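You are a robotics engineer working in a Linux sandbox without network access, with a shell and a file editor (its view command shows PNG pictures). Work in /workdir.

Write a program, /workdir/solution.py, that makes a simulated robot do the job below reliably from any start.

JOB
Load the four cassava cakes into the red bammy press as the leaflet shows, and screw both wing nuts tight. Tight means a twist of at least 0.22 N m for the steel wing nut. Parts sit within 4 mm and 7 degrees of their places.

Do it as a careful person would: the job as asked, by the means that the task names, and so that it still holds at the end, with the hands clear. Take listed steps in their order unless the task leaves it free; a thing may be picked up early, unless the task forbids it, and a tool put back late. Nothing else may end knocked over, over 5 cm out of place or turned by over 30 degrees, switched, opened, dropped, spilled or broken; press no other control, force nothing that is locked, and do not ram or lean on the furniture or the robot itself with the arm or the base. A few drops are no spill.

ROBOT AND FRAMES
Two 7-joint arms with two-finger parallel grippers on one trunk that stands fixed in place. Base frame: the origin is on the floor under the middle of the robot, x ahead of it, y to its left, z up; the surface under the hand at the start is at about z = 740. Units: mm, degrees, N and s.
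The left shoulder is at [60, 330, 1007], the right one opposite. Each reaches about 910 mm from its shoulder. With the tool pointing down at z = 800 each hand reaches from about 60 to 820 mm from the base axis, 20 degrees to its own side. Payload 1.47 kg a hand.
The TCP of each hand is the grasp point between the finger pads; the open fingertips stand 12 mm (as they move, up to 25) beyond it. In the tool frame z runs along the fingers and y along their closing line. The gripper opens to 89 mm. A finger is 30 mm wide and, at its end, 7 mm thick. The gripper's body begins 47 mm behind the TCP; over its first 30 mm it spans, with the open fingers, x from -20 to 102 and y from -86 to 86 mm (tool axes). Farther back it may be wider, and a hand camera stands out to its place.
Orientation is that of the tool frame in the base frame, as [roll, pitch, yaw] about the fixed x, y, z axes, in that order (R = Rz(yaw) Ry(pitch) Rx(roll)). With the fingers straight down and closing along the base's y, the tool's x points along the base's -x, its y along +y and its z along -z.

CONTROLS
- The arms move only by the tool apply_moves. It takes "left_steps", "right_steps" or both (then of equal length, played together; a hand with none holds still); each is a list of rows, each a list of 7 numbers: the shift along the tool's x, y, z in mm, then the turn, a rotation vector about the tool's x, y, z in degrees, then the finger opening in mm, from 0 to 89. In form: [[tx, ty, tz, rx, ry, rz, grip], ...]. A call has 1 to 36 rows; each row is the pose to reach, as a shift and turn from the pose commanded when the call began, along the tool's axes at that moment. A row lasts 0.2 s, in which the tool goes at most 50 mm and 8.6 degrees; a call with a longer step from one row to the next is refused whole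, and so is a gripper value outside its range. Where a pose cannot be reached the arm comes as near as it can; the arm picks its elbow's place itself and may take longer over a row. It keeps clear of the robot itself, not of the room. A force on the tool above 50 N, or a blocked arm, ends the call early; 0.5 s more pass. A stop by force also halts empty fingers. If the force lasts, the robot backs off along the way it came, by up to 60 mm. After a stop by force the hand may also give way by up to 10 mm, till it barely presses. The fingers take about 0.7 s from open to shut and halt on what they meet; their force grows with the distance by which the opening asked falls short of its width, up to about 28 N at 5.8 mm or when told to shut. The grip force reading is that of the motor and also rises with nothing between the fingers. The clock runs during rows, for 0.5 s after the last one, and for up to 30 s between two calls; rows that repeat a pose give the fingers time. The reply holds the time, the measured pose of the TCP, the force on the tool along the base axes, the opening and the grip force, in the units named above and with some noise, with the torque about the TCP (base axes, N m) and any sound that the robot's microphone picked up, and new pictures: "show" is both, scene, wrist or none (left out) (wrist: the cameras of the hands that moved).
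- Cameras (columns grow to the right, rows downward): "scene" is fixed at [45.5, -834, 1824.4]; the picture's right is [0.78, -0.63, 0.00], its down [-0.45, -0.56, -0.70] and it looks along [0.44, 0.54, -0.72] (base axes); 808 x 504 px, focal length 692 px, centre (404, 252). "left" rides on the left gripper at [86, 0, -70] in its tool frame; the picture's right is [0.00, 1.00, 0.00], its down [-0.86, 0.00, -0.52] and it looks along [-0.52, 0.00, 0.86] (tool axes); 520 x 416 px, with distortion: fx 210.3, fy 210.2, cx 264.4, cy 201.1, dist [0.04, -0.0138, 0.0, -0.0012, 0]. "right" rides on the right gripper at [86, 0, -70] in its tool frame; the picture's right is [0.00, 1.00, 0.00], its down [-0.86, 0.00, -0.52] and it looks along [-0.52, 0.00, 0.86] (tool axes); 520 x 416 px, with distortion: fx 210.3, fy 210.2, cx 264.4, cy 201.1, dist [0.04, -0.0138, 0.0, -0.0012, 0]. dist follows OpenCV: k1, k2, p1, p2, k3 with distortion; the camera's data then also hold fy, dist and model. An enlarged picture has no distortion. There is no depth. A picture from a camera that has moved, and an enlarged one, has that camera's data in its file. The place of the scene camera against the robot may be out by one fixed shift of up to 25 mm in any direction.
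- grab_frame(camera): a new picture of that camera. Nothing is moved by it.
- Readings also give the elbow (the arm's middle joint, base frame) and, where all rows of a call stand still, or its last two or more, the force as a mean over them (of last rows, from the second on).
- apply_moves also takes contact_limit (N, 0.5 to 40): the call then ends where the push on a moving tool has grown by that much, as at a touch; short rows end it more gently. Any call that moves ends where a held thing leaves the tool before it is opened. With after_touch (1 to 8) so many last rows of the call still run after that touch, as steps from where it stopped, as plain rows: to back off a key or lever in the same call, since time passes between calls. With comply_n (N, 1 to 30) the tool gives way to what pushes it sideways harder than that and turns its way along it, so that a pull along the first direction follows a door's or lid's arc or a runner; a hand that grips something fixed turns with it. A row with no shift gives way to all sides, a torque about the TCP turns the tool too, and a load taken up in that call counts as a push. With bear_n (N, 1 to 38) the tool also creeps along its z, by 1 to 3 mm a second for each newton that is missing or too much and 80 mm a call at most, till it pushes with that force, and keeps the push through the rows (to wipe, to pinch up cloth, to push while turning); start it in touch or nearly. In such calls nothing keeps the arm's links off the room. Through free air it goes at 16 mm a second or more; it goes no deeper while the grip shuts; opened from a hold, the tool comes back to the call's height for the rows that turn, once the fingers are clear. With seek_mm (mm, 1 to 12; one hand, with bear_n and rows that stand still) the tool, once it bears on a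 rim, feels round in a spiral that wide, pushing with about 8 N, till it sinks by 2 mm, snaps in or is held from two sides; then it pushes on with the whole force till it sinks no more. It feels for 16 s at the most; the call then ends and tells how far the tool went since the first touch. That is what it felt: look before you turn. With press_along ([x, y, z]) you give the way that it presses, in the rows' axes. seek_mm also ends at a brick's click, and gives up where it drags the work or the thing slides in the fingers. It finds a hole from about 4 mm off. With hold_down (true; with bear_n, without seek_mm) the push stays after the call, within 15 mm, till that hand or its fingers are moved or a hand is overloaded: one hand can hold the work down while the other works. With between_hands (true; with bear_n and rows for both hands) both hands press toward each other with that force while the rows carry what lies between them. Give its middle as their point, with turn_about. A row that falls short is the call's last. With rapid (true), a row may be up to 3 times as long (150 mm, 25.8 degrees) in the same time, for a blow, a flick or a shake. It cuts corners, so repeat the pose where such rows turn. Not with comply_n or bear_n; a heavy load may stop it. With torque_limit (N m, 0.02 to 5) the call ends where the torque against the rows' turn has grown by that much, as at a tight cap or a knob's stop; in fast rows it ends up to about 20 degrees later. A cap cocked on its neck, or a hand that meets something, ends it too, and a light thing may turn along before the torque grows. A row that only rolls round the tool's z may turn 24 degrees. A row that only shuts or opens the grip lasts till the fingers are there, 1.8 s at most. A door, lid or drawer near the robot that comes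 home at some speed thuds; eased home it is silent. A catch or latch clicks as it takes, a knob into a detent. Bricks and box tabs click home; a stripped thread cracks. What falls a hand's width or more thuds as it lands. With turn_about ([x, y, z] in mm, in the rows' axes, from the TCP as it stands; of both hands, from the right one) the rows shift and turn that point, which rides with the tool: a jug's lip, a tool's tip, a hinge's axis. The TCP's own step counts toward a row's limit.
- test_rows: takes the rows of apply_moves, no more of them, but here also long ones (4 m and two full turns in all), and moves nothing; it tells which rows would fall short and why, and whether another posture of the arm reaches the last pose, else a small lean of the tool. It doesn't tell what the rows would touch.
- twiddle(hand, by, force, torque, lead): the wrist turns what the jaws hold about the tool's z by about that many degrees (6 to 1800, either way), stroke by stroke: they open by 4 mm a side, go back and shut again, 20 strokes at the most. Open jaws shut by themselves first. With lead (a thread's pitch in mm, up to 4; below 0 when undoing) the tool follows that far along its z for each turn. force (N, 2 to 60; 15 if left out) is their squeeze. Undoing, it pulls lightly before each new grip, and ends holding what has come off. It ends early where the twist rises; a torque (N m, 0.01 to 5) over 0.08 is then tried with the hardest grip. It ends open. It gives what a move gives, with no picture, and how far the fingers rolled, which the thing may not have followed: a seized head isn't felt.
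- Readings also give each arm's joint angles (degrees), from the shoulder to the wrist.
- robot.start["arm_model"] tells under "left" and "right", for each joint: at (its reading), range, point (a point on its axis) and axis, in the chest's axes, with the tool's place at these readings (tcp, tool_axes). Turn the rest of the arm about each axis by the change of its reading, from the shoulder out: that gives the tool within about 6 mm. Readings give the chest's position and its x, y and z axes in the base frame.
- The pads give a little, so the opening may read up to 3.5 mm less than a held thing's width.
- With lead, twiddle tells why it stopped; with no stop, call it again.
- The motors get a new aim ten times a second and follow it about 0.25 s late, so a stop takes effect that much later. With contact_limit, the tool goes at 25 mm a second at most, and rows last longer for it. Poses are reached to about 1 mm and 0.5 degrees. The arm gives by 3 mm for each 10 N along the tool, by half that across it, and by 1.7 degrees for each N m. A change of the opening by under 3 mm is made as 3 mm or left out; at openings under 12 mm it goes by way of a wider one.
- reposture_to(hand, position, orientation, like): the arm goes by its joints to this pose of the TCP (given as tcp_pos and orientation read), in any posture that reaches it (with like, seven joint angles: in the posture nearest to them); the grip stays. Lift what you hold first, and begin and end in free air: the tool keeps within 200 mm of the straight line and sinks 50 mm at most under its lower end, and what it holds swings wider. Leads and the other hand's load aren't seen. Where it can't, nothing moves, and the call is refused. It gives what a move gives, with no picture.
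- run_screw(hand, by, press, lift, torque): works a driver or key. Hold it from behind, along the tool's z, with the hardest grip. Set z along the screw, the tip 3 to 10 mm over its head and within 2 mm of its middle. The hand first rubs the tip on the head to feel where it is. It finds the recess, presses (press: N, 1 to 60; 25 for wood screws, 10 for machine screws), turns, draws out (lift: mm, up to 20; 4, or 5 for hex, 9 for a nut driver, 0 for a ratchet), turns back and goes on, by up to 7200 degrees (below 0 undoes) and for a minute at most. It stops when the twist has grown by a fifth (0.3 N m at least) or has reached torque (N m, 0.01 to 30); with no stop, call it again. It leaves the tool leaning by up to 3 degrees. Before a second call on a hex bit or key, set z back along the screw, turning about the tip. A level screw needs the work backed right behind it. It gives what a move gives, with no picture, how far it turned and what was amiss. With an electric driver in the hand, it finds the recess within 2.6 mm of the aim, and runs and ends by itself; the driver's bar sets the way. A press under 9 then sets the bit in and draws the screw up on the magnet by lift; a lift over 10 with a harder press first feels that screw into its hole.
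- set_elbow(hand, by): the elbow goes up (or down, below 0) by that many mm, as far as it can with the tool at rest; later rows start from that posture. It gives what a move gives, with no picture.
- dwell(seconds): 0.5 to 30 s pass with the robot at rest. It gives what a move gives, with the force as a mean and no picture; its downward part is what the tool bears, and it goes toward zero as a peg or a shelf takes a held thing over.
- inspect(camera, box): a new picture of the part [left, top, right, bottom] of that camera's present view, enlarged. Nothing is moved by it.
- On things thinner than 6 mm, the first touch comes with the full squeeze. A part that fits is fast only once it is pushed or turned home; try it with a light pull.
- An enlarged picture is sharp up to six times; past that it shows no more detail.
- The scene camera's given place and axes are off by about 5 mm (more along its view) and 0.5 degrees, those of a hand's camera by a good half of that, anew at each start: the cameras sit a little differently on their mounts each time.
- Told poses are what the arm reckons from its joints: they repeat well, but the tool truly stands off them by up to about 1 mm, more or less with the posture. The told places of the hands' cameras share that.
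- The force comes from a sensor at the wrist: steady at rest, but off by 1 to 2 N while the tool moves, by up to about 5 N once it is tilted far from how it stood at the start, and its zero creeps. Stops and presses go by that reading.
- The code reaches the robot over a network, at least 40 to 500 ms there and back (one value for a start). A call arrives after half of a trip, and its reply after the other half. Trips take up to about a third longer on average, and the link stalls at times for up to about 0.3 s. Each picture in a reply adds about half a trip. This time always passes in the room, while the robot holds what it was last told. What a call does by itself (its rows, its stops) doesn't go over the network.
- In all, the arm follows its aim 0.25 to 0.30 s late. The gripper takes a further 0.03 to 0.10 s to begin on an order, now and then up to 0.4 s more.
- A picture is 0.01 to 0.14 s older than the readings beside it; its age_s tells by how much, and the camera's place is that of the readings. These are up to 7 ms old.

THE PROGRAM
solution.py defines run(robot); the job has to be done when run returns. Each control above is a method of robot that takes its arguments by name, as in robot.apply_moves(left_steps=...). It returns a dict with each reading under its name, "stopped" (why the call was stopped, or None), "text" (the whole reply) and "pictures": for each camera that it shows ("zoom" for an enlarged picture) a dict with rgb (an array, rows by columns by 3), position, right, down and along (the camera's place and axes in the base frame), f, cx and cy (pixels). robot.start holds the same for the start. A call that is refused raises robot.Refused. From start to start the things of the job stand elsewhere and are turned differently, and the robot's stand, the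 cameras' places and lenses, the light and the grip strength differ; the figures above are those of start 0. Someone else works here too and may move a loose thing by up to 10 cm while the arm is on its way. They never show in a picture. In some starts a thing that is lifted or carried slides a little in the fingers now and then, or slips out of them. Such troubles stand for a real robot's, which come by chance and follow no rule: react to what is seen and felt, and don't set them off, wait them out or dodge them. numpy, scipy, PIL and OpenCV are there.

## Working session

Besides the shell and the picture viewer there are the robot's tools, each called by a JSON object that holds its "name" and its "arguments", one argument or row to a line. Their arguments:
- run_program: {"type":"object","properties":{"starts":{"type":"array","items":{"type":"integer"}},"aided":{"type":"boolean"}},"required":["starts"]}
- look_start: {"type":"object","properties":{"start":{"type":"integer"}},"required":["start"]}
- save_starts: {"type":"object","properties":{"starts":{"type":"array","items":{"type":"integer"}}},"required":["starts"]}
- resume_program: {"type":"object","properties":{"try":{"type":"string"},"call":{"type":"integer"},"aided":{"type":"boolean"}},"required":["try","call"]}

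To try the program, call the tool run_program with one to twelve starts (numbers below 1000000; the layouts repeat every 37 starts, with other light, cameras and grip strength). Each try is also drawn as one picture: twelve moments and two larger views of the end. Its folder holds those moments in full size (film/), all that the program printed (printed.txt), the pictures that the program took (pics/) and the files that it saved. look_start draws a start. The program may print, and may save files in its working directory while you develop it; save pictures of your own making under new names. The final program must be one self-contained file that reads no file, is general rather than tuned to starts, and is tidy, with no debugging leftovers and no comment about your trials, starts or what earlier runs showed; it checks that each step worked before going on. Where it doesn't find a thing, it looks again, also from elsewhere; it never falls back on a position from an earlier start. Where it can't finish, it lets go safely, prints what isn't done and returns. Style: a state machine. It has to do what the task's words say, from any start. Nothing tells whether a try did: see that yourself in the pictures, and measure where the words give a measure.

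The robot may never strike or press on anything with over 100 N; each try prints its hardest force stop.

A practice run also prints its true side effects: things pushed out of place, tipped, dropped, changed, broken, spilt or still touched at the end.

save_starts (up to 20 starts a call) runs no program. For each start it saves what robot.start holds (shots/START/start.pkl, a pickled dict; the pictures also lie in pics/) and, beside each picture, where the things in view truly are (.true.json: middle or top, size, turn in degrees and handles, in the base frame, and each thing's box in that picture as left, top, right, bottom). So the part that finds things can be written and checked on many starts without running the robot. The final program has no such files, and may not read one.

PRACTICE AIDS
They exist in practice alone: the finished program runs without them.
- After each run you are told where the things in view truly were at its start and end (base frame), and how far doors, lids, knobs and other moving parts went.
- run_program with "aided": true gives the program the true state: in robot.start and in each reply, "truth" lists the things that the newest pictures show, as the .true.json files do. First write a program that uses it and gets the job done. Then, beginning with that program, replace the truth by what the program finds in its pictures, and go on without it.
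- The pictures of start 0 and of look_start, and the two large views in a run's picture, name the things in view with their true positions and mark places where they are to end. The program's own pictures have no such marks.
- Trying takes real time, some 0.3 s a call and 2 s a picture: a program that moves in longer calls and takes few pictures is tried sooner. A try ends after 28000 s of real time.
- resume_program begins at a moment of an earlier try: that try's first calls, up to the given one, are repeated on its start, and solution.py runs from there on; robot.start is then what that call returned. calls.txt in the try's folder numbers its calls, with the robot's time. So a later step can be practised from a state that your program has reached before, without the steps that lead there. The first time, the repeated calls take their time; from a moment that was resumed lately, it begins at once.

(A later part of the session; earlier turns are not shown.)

```bash
cd /workdir && cat src/a_head.py src/b_shapes.py
```

```text
"""Loads four cassava cakes into the bammy press and screws both wing nuts tight.

The order is the leaflet's: rings, cakes, plungers, bar, wing nuts. Every part is found
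with the hand cameras by fitting its outline, measured again in the fingers, lowered under
a force limit and checked before the next one is fetched. Units are mm, degrees and N.
"""
from collections import namedtuple
from functools import lru_cache
from itertools import product

import cv2
import numpy as np
from scipy.optimize import least_squares, linear_sum_assignment
from scipy.spatial.transform import Rotation

UP = np.array([0.0, 0.0, 1.0])
TABLE = 740.0

# The press: heights in the base frame, places along its long axis.
PLATE_TOP, RIM_TOP, STUD_TOP = 760.0, 767.0, 849.5
PLATE_HALF = (178.0, 48.0)
SEATS = (-99.0, -33.0, 33.0, 99.0)
STUDS = (-153.0, 153.0)
DRAIN_RADIUS = 12.0
THREAD_PITCH = 1.25

# The leaflet stands on its lower edge and leans back.
LEAFLET_WIDTH, LEAFLET_DEPTH, LEAFLET_HEIGHT = 420.0, 193.0, 265.0
# How far from the press, ahead and to the sides, things can stand on the table.
WORKPLACE = np.array([355.0, 585.0])
TRAY_HALF, TRAY_FLOOR, TRAY_TOP = 90.0, 744.0, 752.0

# The hand: half the width of a pad, and its camera in the tool frame.
PAD_HALF = 16.0
CAMERA_PLACE = np.array([86.0, 0.0, -70.0])
CAMERA_AXES = np.array([[0.0, 1.0, 0.0], [-0.856, 0.0, -0.517], [-0.517, 0.0, 0.856]]).T
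CAMERA_FOCAL, CAMERA_CENTRE, CAMERA_SIZE = 212.0, np.array([262.0, 204.0]), np.array([520, 416])


# ---------------------------------------------------------------- geometry

def unit(v):
    v = np.asarray(v, float)
    return v / (np.linalg.norm(v, axis=-1, keepdims=True) + 1e-12)


def wrap(angle):
    return (angle + 180.0) % 360.0 - 180.0


def turn(vector):
    """Rotation matrix of a rotation vector in degrees."""
    return Rotation.from_rotvec(vector, degrees=True).as_matrix()


def turn_vector(matrix):
    return Rotation.from_matrix(matrix).as_rotvec(degrees=True)


def about_z(angle):
    return turn(np.multiply.outer(angle, UP))


def heading(v):
    return np.degrees(np.arctan2(v[..., 1], v[..., 0]))


def toward(angle):
    a = np.radians(angle)
    return np.stack([np.cos(a), np.sin(a), np.zeros_like(a)], -1)


def angle_between(a, b):
    return np.degrees(np.arccos(np.clip((unit(a) * unit(b)).sum(-1), -1, 1)))


def dot(a, b):
    return (a * b).sum(-1)


def flat_norm(v):
    return np.hypot(v[..., 0], v[..., 1])


def flat_distance(a, b):
    return float(np.hypot(a[0] - b[0], a[1] - b[1]))


def disc(radius, step):
    """Level shifts on a square grid, up to the radius."""
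    line = np.arange(-int(radius / step), int(radius / step) + 1) * step
    grid = np.stack(np.meshgrid(line, line, 0.0), -1).reshape(-1, 3)
    return grid[flat_norm(grid) <= radius]


class Pose:
    """A frame: its origin p and its axes, the columns of R."""

    def __init__(self, p, R=None):
        self.p = np.array(p, float)
        self.R = np.eye(3) if R is None else np.array(R, float)

    def __call__(self, points):
        return np.asarray(points, float) @ self.R.T + self.p

    def __matmul__(self, other):
        return Pose(self(other.p), self.R @ other.R)

    def local(self, points):
        return (np.asarray(points, float) - self.p) @ self.R

    def inverse(self):
        return Pose(-self.p @ self.R, self.R.T)

    def shifted(self, by):
        return Pose(self.p + by, self.R)

    def raised(self, by):
        return self.shifted(by * UP)

    def turned(self, R, about):
        return Pose(about + R @ (self.p - about), R @ self.R)

    def gap(self, other):
        """Distance and angle to another pose."""
        return np.linalg.norm(other.p - self.p), np.linalg.norm(turn_vector(self.R.T @ other.R))

    @property
    def axis(self):
        return self.R[:, 2]

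    @property
    def lean(self):
        return angle_between(self.axis, UP)


# ---------------------------------------------------------------- shapes of the parts

def prism(corners, low, high, axes=(0, 1, 2)):
    """A convex polygon (counterclockwise) drawn out from low to high, as (planes, corners)."""
    corners = np.array(corners, float)
    along = unit(np.roll(corners, -1, 0) - corners)
    out = np.c_[along[:, 1], -along[:, 0]]
    normals = np.vstack([np.c_[out, np.zeros(len(out))], UP, -UP])
    offsets = np.r_[(out * corners).sum(1), high, -low]
    points = np.vstack([np.c_[corners, np.full(len(corners), h)] for h in (low, high)])
    order = np.argsort(axes)
    return (normals[:, order], offsets), points[:, order]


def block(x, y, z):
    return prism([(x[0], y[0]), (x[1], y[0]), (x[1], y[1]), (x[0], y[1])], *z)


def drum(radius, low, high, x=0.0, y=0.0):
    return prism(toward(np.arange(0.0, 360.0, 15.0))[:, :2] * radius + (x, y), low, high)


def circle(radius, height, x=0.0):
    angles = np.linspace(0, 360, int(np.clip(radius * 3, 20, 60)), endpoint=False)
    return toward(angles) * radius + (x, 0, height), toward(angles + 90)


def segment(a, b, spacing=1.5):
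    a, b = np.array(a, float), np.array(b, float)
    count = max(1, int(np.linalg.norm(b - a) / spacing))
    share = (np.arange(count)[:, None] + 0.5) / count
    return a + (b - a) * share, np.tile(unit(b - a), (count, 1))


class Shape:
    """A thing's convex pieces and the edges that a camera sees; z is its axis, its foot at z = 0."""

    def __init__(self, solids, edges=(), walls=(), bore=0.0):
        self.solids, self.walls, self.bore = solids, walls, bore
        self.edges = list(edges)
        self.corners = np.vstack([s[1] for s in solids])
        self.low, self.high = self.corners.min(0), self.corners.max(0)
        self.middle = (self.low + self.high) / 2
        self.size = np.linalg.norm(self.corners - self.middle, axis=1).max()

    def hides(self, points, eye):
        """Which points lie behind or inside it, seen from the eye (all in its own frame)."""
        result, rays = np.zeros(len(points), bool), eye - points
        for (normals, offsets), _ in self.solids:
            room, rate = offsets - 0.3 - points @ normals.T, rays @ normals.T
            reach = room / np.where(np.abs(rate) < 1e-9, 1e-9, rate)
            result |= np.where(rate < 0, reach, 0).max(1).clip(0) < np.where(rate >= 0, reach, 1).min(1).clip(max=1)
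        if self.bore:
            shares = [np.clip((z - points[:, 2:]) / (rays[:, 2:] + 1e-9), 0, 1) for z in (0, self.high[2])]
            result &= np.maximum(*[flat_norm(points + share * rays) for share in shares]) > self.bore + 0.1
        return result

    def outline(self, pose, eye, screens=()):
        """Edge points and their tangents in its own frame, without those that are hidden."""
        here, edges = pose.local(eye), list(self.edges)
        spacing = max(2.0, 0.7 / (flat_norm(unit(here)) + 1e-6))
        for radius, low, high in self.walls:
            span = np.degrees(np.arccos(min(1.0, radius / (flat_norm(here) + 1e-6))))
            for side in (-span, span) if span > 45 else ():
                foot = toward(heading(here) + side) * radius
                edges.append(segment(foot + low * UP, foot + high * UP, spacing))
        points, tangents = (np.vstack(column) for column in zip(*edges))
        seen = ~self.hides(points, here)
        for shape, place in screens:
            seen[seen] = ~shape.hides(place.local(pose(points[seen])), place.local(eye))
        return points[seen], tangents[seen]

    def distance(self, points, limit):
        """Distance of points in the thing's frame from it, up to the limit; never too long."""
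        result = np.full(len(points), float(limit))
        for (normals, offsets), corners in self.solids:
            near = ((points > corners.min(0) - limit) & (points < corners.max(0) + limit)).all(1)
            result[near] = np.minimum(result[near], (points[near] @ normals.T - offsets).max(1, initial=-99))
        return result

    def resting(self, R, at, floor=TABLE):
        """The pose with these axes whose middle is over `at` and which touches the floor."""
        middle = R @ self.middle
        return Pose([at[0] - middle[0], at[1] - middle[1], floor - (self.corners @ R[2]).min()], R)


def nut_shape():
    wing = np.array([(8.0, 1.0), (12.7, 2.3), (19.75, 13.0), (19.75, 20.0), (17.0, 22.8),
                     (13.3, 21.8), (8.0, 10.3)])
    solids = [drum(9.0, 0, 12)]
    edges = [circle(r, h) for r in (9.0, 4.25) for h in (0, 12)]
    for side in (1, -1):
        corners = (wing * (side, 1))[::side]
        solids.append(prism(corners, -2.2, 2.2, axes=(0, 2, 1)))
        edges += [segment((a[0], y, a[1]), (b[0], y, b[1]))
                  for a, b in zip(corners, corners[1:]) for y in (-2.05, 2.05)]
    return Shape(solids, edges, [(9.0, 0, 12)])


def cake_shape(squeeze=1.0):
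    """A cake; between the fingers it is narrower along its y."""
    scale, outline = np.array([1.0, squeeze, 1.0]), toward(np.arange(0.0, 360.0, 15.0))
    solids = [prism((outline * radius * scale)[:, :2], low, 22 - low) for radius, low in ((21, 1.5), (19.5, 0))]
    circles = (circle(19.45, 22), circle(19.45, 0), circle(20.9, 1.5))
    return Shape(solids, [(points * scale, unit(tangents * scale)) for points, tangents in circles],
                 [(20.9, 1.5, 20.5)] if squeeze == 1 else ())


def bar_shape():
    edges = rectangle(172, 17, 0, 1, 5.0) + rectangle(172, 17, 18, 1, 5.0) + [circle(5.0, 18, x) for x in STUDS]
    return Shape([block((-172, 172), (-17, 17), (0, 18))], edges)


def rectangle(x, y, z, corner, spacing=6.0):
    """The straight parts of a level rectangle with round corners."""
    return ([segment((corner - x, side * y, z), (x - corner, side * y, z), spacing) for side in (1, -1)]
            + [segment((side * x, corner - y, z), (side * x, y - corner, z), spacing) for side in (1, -1)])


def press_shape():
    (x, y), plate, rim, tip = PLATE_HALF, PLATE_TOP - TABLE, RIM_TOP - TABLE, STUD_TOP - TABLE
    solids = [block((-x, x), (-y, y), (0, plate))]
    solids += [drum(30.5, plate, rim, seat) for seat in SEATS] + [drum(4.0, plate, tip, stud) for stud in STUDS]
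    solids += [drum(7.5, plate, plate + 5, 165 * i, 36 * j) for i in (1, -1) for j in (1, -1)]
    return Shape(solids, [circle(r, rim, seat) for seat in SEATS for r in (26.25, 30.45)])


def tray_shape():
    half, top = TRAY_HALF, TRAY_TOP - TABLE
    whole = (-half, half)
    solids = [block(whole, whole, (0, TRAY_FLOOR - TABLE))]
    for wall in ((-half, 5 - half), (half - 5, half)):
        solids += [block(wall, whole, (0, top)), block(whole, wall, (0, top))]
    return Shape(solids, rectangle(half, half, top - 1, 15))


def leaflet_shape():
    """The origin is the middle of its lower edge; y points to its back."""
    half = LEAFLET_WIDTH / 2
    top = np.array([0, LEAFLET_DEPTH / 2, LEAFLET_HEIGHT])
    solid = prism([(0, 0), (LEAFLET_DEPTH, 0), top[1:]], -half, half, axes=(1, 2, 0))
    ends = [np.array([x, 0, 1.0]) for x in (-half, half)]
    return Shape([solid], [segment(*ends, 8.0)] + [segment(end, end + top / 3, 4.0) for end in ends])


SHAPES = {
    "press": press_shape(),
    "tray": tray_shape(),
    "leaflet": leaflet_shape(),
    "ring": Shape([drum(25.5, 0, 36)], [circle(r, h) for r in (25.4, 22.4) for h in (0, 36)],
                  [(25.4, 0, 36)], bore=22.5),
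    "cake": cake_shape(),
    "squeezed cake": cake_shape(0.91),
    "cake top": Shape([drum(19.5, 0, 22)], [circle(19.45, 22)]),
    "plunger": Shape([drum(21.5, 0, 11), drum(11.0, 11, 38.7), drum(10.0, 11, 40)],
                     [circle(21.5, 11), circle(21.5, 0), circle(10.9, 11), circle(10.9, 38.7)],
                     [(21.5, 0, 11), (10.9, 11, 38)]),
    "bar": bar_shape(),
    "bar end": Shape([block((-172, 172), (-17, 17), (0, 18))], [circle(5.0, 18, x) for x in STUDS]),
    "nut": nut_shape(),
    "seat": Shape([drum(30.5, -7, 0)], [circle(r, 0) for r in (26.25, 30.45)]),
    "stud": Shape([drum(4.0, -89, -1), drum(3.0, -1, 0)], [circle(3.0, 0)], [(4.0, -70, -2)]),
}


def fingertip(opening):
    """How far the fingertips stand beyond the TCP; the linkage lengthens as it shuts."""
    return float(np.sqrt(55.0 ** 2 - (opening / 2 - 9.0) ** 2) - 29.7)


def finger_solids(opening):
    """Pads, ribs and linkage in the tool frame."""
    tip, half = fingertip(opening), opening / 2
    pieces = ((PAD_HALF, 7, 0, 41), (8, 13, 7, 41), (12, 27, 41, 55), (16, max(46, 70 - half), 55, 90))
    return [block((-width, width), sorted((side * half, side * (half + out))), (tip - back, tip - front))
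            for side in (1, -1) for width, out, front, back in pieces]


PALM = [block((-25, 25), (-54, 54), (-150, -46))]
FITTINGS = [block((74, 110), (-14, 14), (-101, -66)), block((-57, 90), (-22, 22), (-150, -82)),
            block((-38, 38), (-54, 54), (-150, -77))]
WRIST = [block((-40, 40), (-40, 40), (-190, -150)), block((-60, 60), (-60, 60), (-300, -190))]


def skin(solids, spacing):
    """Points all over the faces of the boxes round these solids."""
    points = []
    for _, corners in solids:
        low, high = corners.min(0), corners.max(0)
        lines = [np.linspace(a, b, int(np.ceil((b - a) / spacing)) + 1) for a, b in zip(low, high)]
        grid = np.stack(np.meshgrid(*lines), -1).reshape(-1, 3)
        points.append(grid[(np.isclose(grid, low) | np.isclose(grid, high)).any(1)])
    return np.vstack(points)


@lru_cache(maxsize=None)
def hand_points(opening, swept):
    """Points on the hand in the tool frame, and the room that each needs besides.

    With swept, they include the room through which the fingers shut.
    """
    fingers = finger_solids(opening)
    between = [block((-PAD_HALF, PAD_HALF), (-opening / 2, opening / 2), (0, fingertip(18)))] * swept
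    groups = ((skin(fingers[:2] + fingers[4:6] + between, 7), 0), (skin(fingers[2:4] + fingers[6:], 12), 3),
              (skin(PALM + FITTINGS, 17), 5), (skin(WRIST, 30), 14))
    return np.vstack([g[0] for g in groups]), np.concatenate([np.full(len(g[0]), g[1]) for g in groups])
```

```bash
cd /workdir && cat dev/res.sh dev/sm.sh dev/odd.sh dev/seg.sh dev/ed.py dev/lib.py dev/exp_hang.py dev/studtest.py; ls dev runs | head -150
```

```text
#!/bin/bash
# res.sh [pickle] [kinds] -> writes the dev solution.py, resuming from that state / only those kinds
cp /workdir/dev/devsol.py /workdir/solution.py
[ -n "$1" ] && sed -i "s#^RESUME=None#RESUME='$(realpath $1)'#" /workdir/solution.py
[ -n "$2" ] && sed -i "s#^ONLY=None#ONLY='$2'#" /workdir/solution.py
grep -E '^(RESUME|ONLY)' /workdir/solution.py
#!/bin/bash
# compact summary: moves, troubles, odd values
for d in /workdir/runs/$1*; do echo "== $d"; python - $d <<'P'
import sys,re
L=open(sys.argv[1]+'/log.txt').read().splitlines(); out=[]
for l in L:
    m=re.match(r'\[(\d+)\] (.*)',l)
    if not m: continue
    n,t=m.groups(); w=t.split()
    if t.startswith('# move'): out.append(f"\n{n} {w[2]} {w[3][0]}{w[4][0]} c{w[5]} "+re.sub(r'\.\d*|\s+(?=\s)','',t[t.index('['):t.index(']')+1]).replace('[ ','[')+' '+' '.join(t[t.index(']')+1:].split()).replace('tilt ','t'))
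    elif t.startswith('# held'): 
        v=[float(x) for x in t[t.index('[')+1:t.index(']')].split()]
        if float(w[2])<0.7 or max(map(abs,v))>3 or float(w[-1])>3: out.append(f"held@{n}:{w[2]},{[round(x) for x in v]},{w[-1]}")
    elif t.startswith('# target'):
        v=[float(x) for x in t[t.index('[')+1:t.index(']')].split()]
        if float(w[2])<0.6 or max(map(abs,v))>2: out.append(f"tgt@{n}:{w[2]},{[round(x,1) for x in v]}")
    elif t.startswith('# in slot'):
        if float(w[5])<0.75 or (w[3]=='cake' and float(w[5])<0.87): out.append(f"slot@{n}:{w[3]}{w[4]},{w[5]}")
    elif t.startswith('# pick shift'):
        v=[float(x) for x in t[t.index('[')+1:t.index(']')].split()]
        if max(map(abs,v))>3 or 'False' in t: out.append(f"pick@{n}:{[round(x) for x in v]}{'False' if 'False' in t else ''}")
    elif t.startswith('# lowered') or t.startswith('# sought'):
        v=[float(x) for x in t[t.index('[')+1:t.index(']')].split()]
        if v[2]>1.5 or 'sought' in t: out.append(f"{w[1]}@{n}{[round(x,1) for x in v]}")
    elif t.startswith('# missing'): out.append(f"\n{n} "+t[2:t.index(']')+1])
    elif t.startswith('# nut'): 
        if float(w[3])<0.75: out.append(f"nutq@{n}:{w[3]}")
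    elif t.startswith('# turned'): out.append(f"turn@{n}:{w[2]}/{w[4]}{w[5][0]}")
    elif t.startswith('# calibrated'):
        if w[3]!='True': out.append(t)
    elif t.startswith(('# stud','# wiggled','# TROUBLE','REFUSED','# new goal','# nudged','# set down','# LIMIT')): out.append(f"@{n} {t.lstrip('# ')[:110]};")
    elif t.startswith('==') and w[1] in('search','nudge','review'): out.append(f"{w[1].upper()}@{n}")
    if 'SOUND' in t: out.append(f"@{n} "+t[t.index('SOUND'):][:80])
    if ' repos ' in t: out.append('untangle')
print(' '.join(out))
P
done
#!/bin/bash
# only the lines of sm.sh with something odd in them
/workdir/dev/sm.sh $1 | grep -vE '^[0-9]+ (ring|cake|plunger|nut) [lr][0-9] c[0-9]+ \[[^]]*\] [0-9] t[0-9]+ [0-9]+ *(untangle *)*$' | grep -vE '^(untangle *)*$' | sed -E 's/untangle//g; s/stopped in row ([0-9]+) \((left|right) hand\): the held thing left[^;]*;[^;]*;/LEFT r\1;/; s/ +/ /g'
#!/bin/bash
awk -F'[][]' -v a=$2 -v b=$3 '$2>=a && $2<=b' /workdir/runs/$1/log.txt | sed -E 's/ q \[[^]]*\]//; s/stopped in row ([0-9]+) \((left|right) hand\): /r\1 /' | cut -c1-${4:-170}
import glob
def sub(p,*pairs):
    p=glob.glob('/workdir/src/'+p+'*.py')[0] if len(p)==1 else p
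    s=open(p).read()
    for a,b in zip(pairs[::2],pairs[1::2]):
        assert a in s,(p,a[:80])
        s=s.replace(a,b)
    open(p,'w').write(s)
def between(p,a,b,new):
    p=glob.glob('/workdir/src/'+p+'*.py')[0]
    s=open(p).read(); i=s.index(a); j=s.index(b,i) if b else len(s)
    open(p,'w').write(s[:i]+new+s[j:])
import glob,json,pickle,sys,time
import numpy as np
from PIL import Image
np.set_printoptions(precision=2,suppress=True,linewidth=200)
for _f in sorted(glob.glob('/workdir/src/*.py')): exec(compile(open(_f).read(),_f,'exec'))
sys.path.insert(0,'/workdir/dev')
from mont import mont
def load(path):
    path=path[:-4] if path.endswith('.png') else path
    d=json.load(open(path+'.json')); d['rgb']=np.array(Image.open(path+'.png').convert('RGB')); return d
def overlay(v,shape,pose,im=None,col=(0,255,0),k=1,screens=()):
    im=cv2.resize(v.rgb,None,fx=k,fy=k,interpolation=cv2.INTER_CUBIC) if im is None else im
    P,_=v.visible(shape,pose,screens)
    for u in (v.project(pose(P))+.5)*k-.5: cv2.circle(im,(int(u[0]*16),int(u[1]*16)),14,col,-1,cv2.LINE_AA,4)
    return im
import harness; harness.NS=globals()
def zooms(R):
    ns=[int(l[1:l.index(']')]) for l in open(R+'/log.txt') if ' inspect ' in l]
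    return dict(zip(ns[::-1],sorted(glob.glob(R+'/pics/*_zoom.png'),key=lambda f:int(os.path.basename(f).split('_')[0]))[::-1]))
def state_before(R,n):
    fs=[f for f in sorted(glob.glob(R+'/st/*.pkl'),key=os.path.getmtime) if int(os.path.basename(f).split('_')[0])<n]
    return harness.restore(fs[-1])[0]
def viewof(R,n,job=None):
    job=job or state_before(R,n); pic=load(zooms(R)[n]); pose=None
    import re
    name=None
    for l in open(R+'/log.txt'):
        k=int(l[1:l.index(']')])
        if k==n and ' inspect ' in l: name=l.split()[1]
    for l in open(R+'/log.txt'):
        k=int(l[1:l.index(']')])
        m=re.match(r'\[\d+\] '+name+r' .* t\d+ (\[.*?\]) (\[.*?\]) F .* op \S* (\S+) ',l)
        if m and k<n: pose=Pose(eval(m[1]),Rotation.from_euler('xyz',eval(m[2]),degrees=True).as_matrix()); op=float(m[3])
    h=[h for h in job.hands if h.name[0]==name][0]
    v=View(pic,h.correction,[(Shape(finger_solids(op)+PALM),pose)]); v.tool=pose; v.opening=op
    return v
import os
class Stop(Exception): pass
IMS=[]
def note(*a): print('   ',*a)
def draw(v,shape,pose,screens=(),again=False):
    im=overlay(v,shape,pose,IMS.pop() if again and IMS else None,(0,255,255) if again else (0,255,0),1,screens); IMS.append(im)
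def readings_at(R,n):
    import re
    out={}
    for l in open(R+'/log.txt'):
        m=re.match(r'\[(\d+)\] ([lr]) .* t\d+ (\[.*?\]) (\[.*?\]) F .* op \S* (\S+) (\S+) q (\[.*?\])',l)
        if m and int(m[1])<n:
            h='left' if m[2]=='l' else 'right'
            out.update({h+'_tcp_pos':eval(m[3]),h+'_orientation':eval(m[4]),h+'_opening':float(m[5]),h+'_gripper_force':float(m[6]),h+'_joint angles':eval(m[7])})
    return out
def mock(R,n):
    """the job as it was before inspect call n; inspect gives the saved pictures, a move raises Stop"""
    job=state_before(R,n); Z=zooms(R); k=[n]
    class Rb:
        Refused=KeyError
        def inspect(s,**kw):
            if k[0] not in Z: raise Stop()
            k[0]+=1; return {'pictures':{'zoom':load(Z[k[0]-1])}}
        def apply_moves(s,**kw): raise Stop()
    job.robot=Rb()
    for h in job.hands: h.robot=job.robot
    job.hands[0].readings.update(readings_at(R,n))
    return job
def calls(R,pat):
    import re
    return [int(l[1:l.index(']')]) for l in open(R+'/log.txt') if re.search(pat,l)]
def sheet(name,cols=4,w=400):
    ims=[cv2.resize(i,(w,w*4//5),interpolation=cv2.INTER_AREA) for i in IMS]
    while len(ims)%cols: ims.append(ims[0]*0)
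    Image.fromarray(np.vstack([np.hstack(ims[i:i+cols]) for i in range(0,len(ims),cols)])).save('/workdir/view/'+name+'.png')
def job_from_log(R,n):
    """a stand-in job (no st/ files): corrections and press from the log, parts from truth.txt"""
    import re,types
    w=World(); hands=[]
    for l in open(R+'/log.txt'):
        m=re.match(r'\[\d+\] # calibrated (\w+) \w+ \[(.*?)\] \[(.*?)\]',l)
        if m: hands.append(types.SimpleNamespace(name=m[1],correction=np.array(m[2].split(),float))); p=np.array(m[3].split(),float)
    w.fixtures['press']=Pose(p,about_z(90.)); w.fixtures['leaflet']=Pose(p+(203,0,0),about_z(-90.))
    T={int(l.split()[0]):eval(l.split(' ',1)[1]) for l in open(R+'/truth.txt')}
    for k in sorted(T):
        if k>n: break
        for a,c,y,t in T[k]:
            if a=='tray': w.fixtures['tray']=Pose([c[0],c[1],740],about_z(y))
            elif a in COUNT and a!='nut' and all(flat_distance(q.middle,c)>5 for q in w.parts): w.parts.append(Part(a,SHAPES[a].resting(about_z(y if a=='bar' else 0.),c,744 if a=='cake' else 740),9))
    return types.SimpleNamespace(world=w,hands=hands)
import sys; sys.path.insert(0,'/workdir/dev')
import harness
from harness import *
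sources(globals()); harness.NS=globals()
RESUME=None
ONLY=None
if ONLY:
    Job.next_kind=lambda self: next((k for k in ONLY.split(',') if self.world.free_slots(k)),None)
    Job.screw=lambda self: None
    Job.finish=lambda self: print('left',[k for k in ONLY.split(',') if self.world.free_slots(k)])

import random
MODE=random.choice(['miss','hang','hang'])
_ms=Job.measure_seat; _wg=Hand.wiggle; ONCE={'seat':1,'wig':MODE=='hang'}
def ms(self,view):
    seat=_ms(self,view)
    if self.move.part.kind=='bar' and ONCE['seat']:
        ONCE['seat']=0; a=random.uniform(0,6.283); r=3.8 if MODE=='miss' else 2.0
        if MODE=='hang': a=random.choice([0,3.14])+random.uniform(-.8,.8)
        print('forced',MODE,round(a,1)); seat=seat.shifted(np.array([r*np.cos(a),r*np.sin(a),0]))
    return seat
def wg(self):
    if ONCE['wig']: ONCE['wig']=0; return
    _wg(self)
Job.measure_seat=ms; Hand.wiggle=wg
def run(robot):
    robot=Spy(robot)
    if RESUME:
        old,state=restore(RESUME)
        fresh=Job.__new__(Job); r=type('R',(),{'start':old.hands[0].readings})(); Job.__init__(fresh,r)
        for k,v in vars(fresh).items():
            if not hasattr(old,k): setattr(old,k,v)
        for h,g in zip(old.hands,fresh.hands):
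            h.parking=g.parking
            for k,v in vars(g).items():
                if not hasattr(h,k): setattr(h,k,v)
        for p in old.world.parts:
            if not hasattr(p,'propped'): p.propped=False
        old.run(state)
    else: Job(robot).run()
    print('real',round(time.time()-robot.t0),round(robot.real),'calls',robot.n)
import sys; sys.path.insert(0,'/workdir/dev')
from lib import *
import lib
rng=np.random.default_rng(0)
lib.note=lambda *a: OUT.append(a)
lib.draw=lambda *a,**k: None
for R in sorted(glob.glob('runs/042_*')+glob.glob('runs/037_*')):
    try: n=calls(R,'# stud')[0]
    except IndexError: continue
    line=[]; ref=None
    for k in range(5):
        OUT=[]
        job=mock(R,n); job.hand=job.move.hand; job.hand.travel=lambda *a,**kw: None
        off=np.zeros(3) if k==0 else np.r_[3.5*np.array([np.cos(a:=rng.uniform(0,7)),np.sin(a)]),0]
        job.world.fixtures['press']=job.world.press.shifted(off)
        try: job.sight_studs()
        except Stop: pass
        p=job.world.press
        if k==0: ref=p; line.append(' '.join(f'q{a[1]}{np.round(a[3][:2],1)}' for a in OUT))
        else: line.append(f'{flat_distance(p.p,ref.p):.1f}')
    print(R[5:],*line)
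dev:
__pycache__
base.py
build.py
built_040.py
built_044.py
cakestat.py
devsol.py
dimfit.py
drawworld.py
ed.py
exp_cake.py
exp_close.py
exp_grab.py
exp_hang.py
exp_nut.py
firstlast.py
fix11.npy
fix11b.npy
harness.py
kin.py
lg.sh
lib.py
lint.py
mont.py
nutmap.py
nuttest.py
odd.sh
plantest.py
press.pkl
res.sh
seg.sh
sets.py
sm.sh
studtest.py
survey_collect.py
surveytest.py
tr.py
vanish.py
vis.py
wedgetest.py

runs:
002_start0
003_start11
004_start11
005_start11
006_start11
007_start11
008_start0
008_start3
009_start2
010_start12
010_start13
010_start14
010_start15
010_start16
010_start17
010_start2
010_start47
010_start6
010_start8
011_start13
011_start15
012_start0
013_start0
014_start0
015_start0
016_start0
017_start0
018_start0
019_start2
020_start13
020_start14
020_start3
020_start6
021_start38
021_start40
021_start45
021_start46
021_start50
021_start51
021_start54
021_start56
022_start46
022_start48
022_start49
022_start50
022_start51
022_start88
023_start44
023_start49
024_start44
024_start49
024_start81
024_start86
025_start44
025_start49
025_start81
025_start86
026_start46
026_start48
026_start49
026_start50
026_start51
026_start75
027_start112
027_start74
027_start78
027_start79
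027_start81
027_start82
027_start83
027_start84
027_start85
027_start86
027_start89
027_start93
028_start113
028_start114
028_start117
028_start124
028_start125
028_start127
028_start128
028_start129
028_start152
028_start159
028_start79
028_start89
029_start113
029_start125
029_start127
029_start128
029_start129
029_start152
029_start74
029_start78
029_start81
029_start83
029_start84
029_start85
030_start125
030_start127
030_start128
030_start129
030_start152
030_start74
030_start78
030_start81
```

```bash
cd /workdir && head -12 runs/044_start2035/log.txt | cut -c1-260; ls runs/044_start2035/st | head; echo; dev/sm.sh 044_start2344 | tail -12 | cut -c1-1500; cat dev/harness.py
```

```text
[0] == survey real 0
[1] r repos 0  t5 [560.0, -579.9, 1056.7] [-179.9, 0.1, 63.4] F [-0.9, -0.5, 0.4] op  88.8 0.1 q [-28, 16, 1, 81, 0, 82, -90] 
[1] # TROUBLE the left arm has no free way
[1] == recover real 4
[2] r apply 2  t7 [559.5, -579.9, 1067.1] [-179.9, 0.1, 63.3] F [-0.4, -0.5, -0.4] op 88.8 88.8 0.1 q [-28, 17, 1, 79, 0, 84, -90] 
[2] == choose real 6
[2] == survey real 6
[3] r apply 3  t8 [560.2, -579.6, 1056.6] [-179.9, 0.1, 63.3] F [-0.5, -0.5, -0.4] op 88.8 88.8 0.1 q [-27, 17, 1, 81, 0, 82, -90] 
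[3] # TROUBLE the left arm has no free way
[3] == recover real 7
[4] r apply 2  t9 [560.1, -579.5, 1066.6] [-179.9, 0.1, 63.3] F [-0.4, -0.3, -0.2] op 88.8 88.8 0.2 q [-27, 17, 1, 79, 0, 84, -90] 
[4] == choose real 8
000_survey.pkl
001_recover.pkl
002_choose.pkl
002_survey.pkl
003_recover.pkl
004_choose.pkl
004_recover.pkl
004_survey.pkl
005_choose.pkl
005_survey.pkl

80 ring l3 c20 [685 262 758 ] 0 t5 5 
95 ring r1 c13 [552 130 758 ] 0 t0 0 tgt@103:0.84,[1.6, -2.3, -0.2] 
110 ring r0 c22 [611 207 758 ] 0 t20 20 tgt@117:0.76,[2.0, -2.5, -0.2] 
125 cake r1 c16 [771 -448 755 ] 0 t10 10 slot@140:cake1,0.54 NUDGE@140 @146 nudged: height 17.1; @149 nudged: height 13.9; @152 nudged: height -0.5; 
154 cake r0 c16 [695 -472 755 ] 0 t0 0 
169 cake r3 c15 [718 -548 755 ] 0 t5 5 
189 cake r2 c21 [795 -525 755 ] 0 t20 20 tgt@198:0.9,[1.6, -2.7, 0.2] 
207 plunger r0 c19 [743 -235 760 ] 0 t10 10 
222 plunger r1 c22 [782 -98 760 ] 0 t20 20 
234 plunger l3 c20 [750 179 760 ] 0 t10 10 pick@237:[-4, 2, 0] 
249 plunger l2 c25 [762 29 760 ] 0 t20 20 tgt@258:0.93,[-0.8, 3.5, 0.0] 
266 bar r0 c18 [534 -149 749 ] 0 t0 0 @270 stud 0.47 30 [ 1.08 -3.22 -0.  ]; held@277:0.52,[8, -2, 12],11.3 @277 new goal None; held@279:0.47,[10, -2, 17],17.8 @279 new goal None; held@281:0.41,[13, 1, 23],18.3 @281 new goal None; held@283:0.43,[11, -1, 18],18.0 @283 new goal None; held@285:0.46,[11, -2, 18],17.7 @285 new goal None; held@287:0.49,[13, -2, 17],17.6 @287 new goal None; held@289:0.3,[-2, -1, -1],0.5 @289 new goal None; held@291:0.34,[-2, -2, -1],1.2 @291 new goal None; held@293:0.45,[11, -2, 18],18.5 @293 new goal None; held@295:0.3,[-2, -1, -1],0.2 @295 new goal None; held@297:0.35,[-2, -1, -1],0.9 @297 new goal None; held@299:0.35,[1, -2, -7],5.4 @299 new goal None; held@301:0.35,[0, -1, -1],0.6 @301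 new goal None; held@303:0.3,[-4, -2, -8],4.8 @303 new goal None; held@305:0.36,[-5, -2, -8],5.3 @305 new goal None; held@307:0.47,[10, -1, 19],17.3 @307 new goal None; held@309:0.45,[13, -1, 17],17.4 @309 new goal None; held@311:0.48,[11, -1, 18],17.6 @311 new goal None; held@313:0.46,[11, -2, 17],16.9 @313 new goal None; held@315:0.46,[12, -2, 16],17.3 @315 new goal None; held@317:0.47,[12, -1, 18],17.8 @317 new goal None; held@319:0.43,[14, -1, 18],18.0 @319 new goal None; held@321:0.47,[13, -2, 17],17.6 @321 new goal None; held@323:0.43,[13, 0, 22],17.6 @323 new goal None; held@325:0.28,[-2, -2, 2],0.2 @325 new goal None; held@327:0.35,[-2, -1, -1],1.4 @327 new goal None; held@329:0.35,[0, -2, -7],5.0 @329 new goal None; held@331:0.34,[-2, -2, -8],6.2 @331 new 
"""dev only: wraps the robot, logs calls, exposes truth"""
import glob,time,pickle,sys,traceback,os,io
import numpy as np, cv2
np.set_printoptions(precision=2,suppress=True,linewidth=220)
SPY=[None]
def sources(ns,upto='z'):
    for f in sorted(glob.glob('/workdir/src/*.py')):
        if f.split('/')[-1][0]<=upto: exec(compile(open(f).read(),f,'exec'),ns)
def note(*a):
    if SPY[0]: SPY[0].log('#',*a)
LAST=[None]
def draw(v,shape,pose,screens=(),again=False):
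    if not SPY[0]: return
    im=LAST[0] if again and LAST[0] is not None else v.rgb.copy(); LAST[0]=im
    P,_=v.visible(shape,pose,screens)
    for u in v.project(pose(P)): cv2.circle(im,(int(u[0]*16),int(u[1]*16)),20,(0,255,255) if again else (0,255,0),-1,cv2.LINE_AA,4)
    os.makedirs('dbg',exist_ok=True); cv2.imwrite(f'dbg/{SPY[0].n:03d}.jpg',im[...,::-1])
NS={}
class P(pickle.Pickler):
    def persistent_id(s,o):
        if isinstance(o,Spy): return ('robot',)
        if isinstance(o,type) and NS.get(o.__name__) is o: return ('cls',o.__name__)
        if isinstance(o,NS['View']): return ('none',)
        if isinstance(o,NS['Shape']):
            for k,v in NS['SHAPES'].items():
                if v is o: return ('shape',k)
        if isinstance(o,dict) and 'rgb' in o: return ('none',)
class U(pickle.Unpickler):
    def persistent_load(s,i):
        return {'robot':lambda:SPY[0],'cls':lambda:NS[i[1]],'none':lambda:None,'shape':lambda:NS['SHAPES'][i[1]]}[i[0]]()
def stage(job,state):
    s=SPY[0]; s.log('==',state,f'real {time.time()-s.t0:.0f}')
    job.planner.known={}
    os.makedirs('st',exist_ok=True)
    with open(f'st/{s.n:03d}_{state}.pkl','wb') as f: P(f).dump(job)
def restore(path):
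    job=U(open(path,'rb')).load(); n,state=os.path.basename(path)[:-4].split('_',1)
    if SPY[0]: SPY[0].n=int(n)
    return job,state
class Spy:
    def __init__(s,robot):
        s._r=robot; s.start=robot.start; s.Refused=robot.Refused; s.n=0; s.f=open('log.txt','w',buffering=1); s.seen=[]; s.t0=time.time(); s.real=0; SPY[0]=s
    def log(s,*a): print(f'[{s.n}]',*a,file=s.f)
    def __getattr__(s,name):
        fn=getattr(s._r,name)
        def call(**kw):
            t=time.time()
            try: r=fn(**kw)
            except s.Refused as e: s.log('REFUSED',name,e); raise
            s.real+=time.time()-t; s.n+=1
            h='left' if ('left_steps' in kw or kw.get('hand')=='left' or kw.get('camera')=='left') else 'right'
            if 'truth' in r: s.seen=r['truth']
            o={k:v for k,v in kw.items() if not k.endswith('_steps') and k not in('hand','camera','position','orientation','like','press_along')}
            if name=='inspect':
                s.log(h[0],'inspect',kw['box'])
                if s.seen:
                    with open('truth.txt','a') as f: print(s.n,[(t['name'].split()[-1],t['centre'],t['yaw'],t['tilt']) for t in s.seen],file=f)
                return r
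            n=len(kw.get(h+'_steps',[])); g=kw[h+'_steps'][-1][6] if n else ''
            if h+'_tcp_pos' in r:
                s.log(h[0],name[:5],n,o or '',f"t{r['clock']:.0f}",r[h+'_tcp_pos'],r[h+'_orientation'],'F',r[h+'_force'],'op',g and round(g,1),r[h+'_opening'],r[h+'_gripper_force'],'q',[round(a) for a in r[h+'_joint angles']],(r.get('stopped') or '')[:150], *(['SOUND',r[k]] for k in r if 'sound' in k))
            if name in('twiddle','run_screw') or 'seek_mm' in kw: s.log('   ',{k:v for k,v in r.items() if not k.startswith(('left','right','chest','pictures','text','truth'))},'T',r[h+'_torque'])
            return r
        return call
```

```bash
cd /workdir && cat src/c_view.py
```

```text
# ---------------------------------------------------------------- pictures

Fit = namedtuple("Fit", "pose quality count")

# How far a fit may move a thing: along x, y, z (mm) and about them (degrees).
SLIDING = (20, 20, 0.01, 0.01, 0.01, 0.01)
ON_THE_FLAT = (20, 20, 0.01, 0.01, 0.01, 20)
FREELY = (20, 20, 20, 20, 20, 20)


class View:
    """An enlarged hand camera picture: a pinhole camera with its image."""

    def __init__(self, picture, correction=np.zeros(6), screens=()):
        self.picture, self.rgb, self.screens = picture, picture["rgb"], list(screens)
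        left, _, right = np.linalg.svd(np.array([picture[k] for k in ("right", "down", "along")]).T)
        self.told = Pose(picture["position"], left @ right)
        self.focal = float(picture["f"])
        self.centre = np.array([picture["cx"], picture["cy"]]) - 0.5
        self.limits = np.array(self.rgb.shape[1::-1])
        self.correct(correction)
        self._fields = {}

    def correct(self, correction):
        self.camera = self.told @ Pose(correction[:3], turn(correction[3:]))
        self.eye = self.camera.p
        return self

    def project(self, points):
        q = self.camera.local(points)
        return q[..., :2] / np.maximum(q[..., 2:], 1.0) * self.focal + self.centre

    def lift(self, pixels, z):
        """Where the rays through these pixels meet the level z."""
        x = (np.asarray(pixels, float) - self.centre) / self.focal
        rays = np.concatenate([x, np.ones(x.shape[:-1] + (1,))], -1) @ self.camera.R.T
        return self.eye + rays * ((z - self.eye[2]) / np.minimum(rays[..., 2:], -1e-3))

    def contains(self, pixels, margin=2):
        return ((pixels >= margin) & (pixels < self.limits - 1 - margin)).all(-1)

    def scale(self, point):
        """Pixels per mm at this point."""
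        return self.focal / max(self.camera.local(point)[2], 30.0)

    def sample(self, image, pixels):
        pixels = np.clip(pixels, -9999, 9999).astype(np.float32)
        return cv2.remap(image, pixels[..., 0], pixels[..., 1], cv2.INTER_LINEAR)

    def cover(self, solids, pose, grow=0.0):
        """Mask of the pixels that these solids cover."""
        mask = np.zeros(self.rgb.shape[:2], np.uint8)
        for _, corners in solids:
            points = pose(corners)
            points = points[self.camera.local(points)[:, 2] > 10]
            if len(points) > 2:
                hull = cv2.convexHull(np.clip(self.project(points), -9999, 9999).round().astype(np.int32))
                cv2.fillConvexPoly(mask, hull, 1)
                cv2.polylines(mask, [hull], True, 1, min(200, 1 + int(2 * grow * self.scale(points.mean(0)))))
        return mask > 0

    def field(self, name):
        """Smoothed, white-balanced and edge images, made when first asked for."""
        if not self._fields:
            soft = cv2.GaussianBlur(self.rgb.astype(np.float32), (0, 0), 1.0)
            tone = np.sqrt(soft + 8) * 20
            gx, gy = (cv2.Sobel(tone, cv2.CV_32F, *d, ksize=3, scale=1 / 8) for d in ((1, 0), (0, 1)))
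            power = (gx * gx + gy * gy).sum(2)
            floor = max(1.5, 2.2 * float(np.sqrt(np.percentile(power, 40))))
            double = np.dstack([(gx * gx - gy * gy).sum(2), 2 * (gx * gy).sum(2)])
            colours = soft[::4, ::4].reshape(-1, 3) + 4
            saturation = np.ptp(colours, axis=1) / colours.max(1)
            grey = np.median(colours[saturation <= max(0.3, np.percentile(saturation, 5))], axis=0)
            self._fields = {"soft": soft, "colour": (soft + 4) / grey, "tone": tone, "floor": floor,
                            "edge": np.sqrt(power), "grain": double / (power + (1.5 * floor) ** 2)[..., None]}
        return self._fields[name]

    def trace(self, points, tangents):
        """Pixels and image normals of edge points."""
        pixels = self.project(points)
        along = unit(self.project(points + 0.05 * tangents) - pixels)
        return pixels, np.c_[along[:, 1], -along[:, 0]]

    def find_edges(self, pixels, normals, reach):
        """Offset to the best edge along each normal, and whether there is one."""
        steps = np.arange(-reach - 1, reach + 1.01, 0.5)
        lines = pixels[:, None] + steps[None, :, None] * normals[:, None]
        aside = 2 * (normals[:, None, ::-1] * (1, -1))
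        left, middle, right = (self.sample(self.field("tone"), lines + k * aside) for k in (-1, 0, 1))
        tone = (left + middle + right) / 3
        slope = np.linalg.norm(tone[:, 2:] - tone[:, :-2], axis=2)
        crossing = np.linalg.norm(right - left, axis=2)[:, 2:-2] / 4
        before, here, after = slope[:, :-2], slope[:, 1:-1], slope[:, 2:]
        steps, floor = steps[2:-2], 0.65 * self.field("floor")
        peaks = (here >= before) & (here >= after) & (here > floor) & (crossing < 0.55 * here)
        merit = peaks * np.minimum(here, 8 * floor) * np.exp(-(steps / reach) ** 2)
        rows, best = np.arange(len(pixels)), merit.argmax(1)
        a, b, c = before[rows, best], here[rows, best], after[rows, best]
        return steps[best] + np.clip(0.25 * (a - c) / (a - 2 * b + c - 1e-6), -0.25, 0.25), merit[rows, best] > 0

    def visible(self, shape, pose, screens=()):
        points, tangents = shape.outline(pose, self.eye, self.screens + list(screens))
        inside = self.contains(self.project(pose(points)), 4)
        return points[inside], tangents[inside]

    def search(self, shape, poses, radius, screens, keep):
        """Slides each pose over a level disc and gives the best matches of the outline."""
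        middle = poses[0](shape.middle)
        step = max(1.0, 1.3 / self.scale(middle), radius / 22)
        grain = cv2.GaussianBlur(self.field("grain"), (0, 0), 0.45 * step * self.scale(middle))
        shifts, matches = disc(radius, step), []
        for pose in poses:
            points, tangents = self.visible(shape, pose, screens)
            if len(points) < 12:
                continue
            thin = slice(None, None, 1 + len(points) // 130)
            points, tangents = pose(points[thin]), tangents[thin] @ pose.R.T
            want = doubled(self.trace(points, tangents)[1]).astype(np.float32)
            x, y, z = ((shifts @ self.camera.R).T[..., None].astype(np.float32)
                       + self.camera.local(points).T[:, None].astype(np.float32))
            columns, rows = (value / z * self.focal + float(centre) for value, centre in zip((x, y), self.centre))
            scores = cv2.remap(grain, columns, rows, cv2.INTER_LINEAR).reshape(len(shifts), -1) @ want.ravel() / len(want)
            matches.append((scores.max(), pose.shifted(shifts[scores.argmax()])))
        return [pose for _, pose in sorted(matches, key=lambda m: -m[0])[:keep]]

    def fit(self, shape, start, freedom=ON_THE_FLAT, screens=(), frame=np.eye(3), reaches=(1.6, 1.0, 0.7)):
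        """Draws the outline onto the picture's edges; freedom counts along the frame's axes."""
        middle, freedom = start(shape.middle), np.array(freedom, float)
        scale = self.scale(middle)

        def moved(x):
            R = turn(frame @ (x[3:] * freedom[3:]))
            return Pose(middle + frame @ (x[:3] * freedom[:3]) + R @ (start.p - middle), R @ start.R)

        x = np.zeros(6)
        for reach in (*reaches, None):
            pose = moved(x)
            points, tangents = self.visible(shape, pose, screens)
            if len(points) < 12:
                return Fit(pose, 0.0, 0)
            pixels, normals = self.trace(pose(points), tangents @ pose.R.T)
            offsets, good = self.find_edges(pixels, normals, max(2.0, round((reach or 0.7) * scale)))
            if reach is None or good.sum() < 8:
                return Fit(pose, float(np.mean(good & (np.abs(offsets) < max(0.9, 0.4 * scale)))), len(points))
            edges = pixels + offsets[:, None] * normals
            noise = max(0.5, 0.2 * scale)
            for _ in range(4):
                def misses(y):
                    return ((self.project(moved(y)(points[good])) - edges[good]) * normals[good]).sum(1) / noise
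                miss = misses(x)
                slopes = np.array([(misses(x + 1e-3 * e) - miss) / 1e-3 for e in np.eye(6)]).T
                weights = 0.25 / (1 + miss ** 2)
                x = x - np.linalg.solve(slopes.T @ (slopes * weights[:, None]) + np.eye(6),
                                        slopes.T @ (miss * weights) + x)

    def locate(self, shape, poses, radius, freedom=ON_THE_FLAT, screens=(), frame=np.eye(3)):
        """The best fit that starts from one of these poses, each slid by up to the radius."""
        keep, reaches = (8, (4.0, 2.5, 1.6, 1.0, 0.7)) if freedom is FREELY else (3, (1.6, 1.0, 0.7))
        starts = self.search(shape, poses, radius, screens, keep) + (poses if len(poses) == 1 else [])
        fits = [self.fit(shape, pose, freedom, screens, frame, reaches) for pose in starts]
        return max(fits, key=lambda f: f.quality, default=Fit(poses[0], 0.0, 0))


def doubled(normals):
    """Directions as double angles, so that an edge matches whichever side is the brighter."""
    return np.c_[normals[:, 0] ** 2 - normals[:, 1] ** 2, 2 * normals[:, 0] * normals[:, 1]]
```

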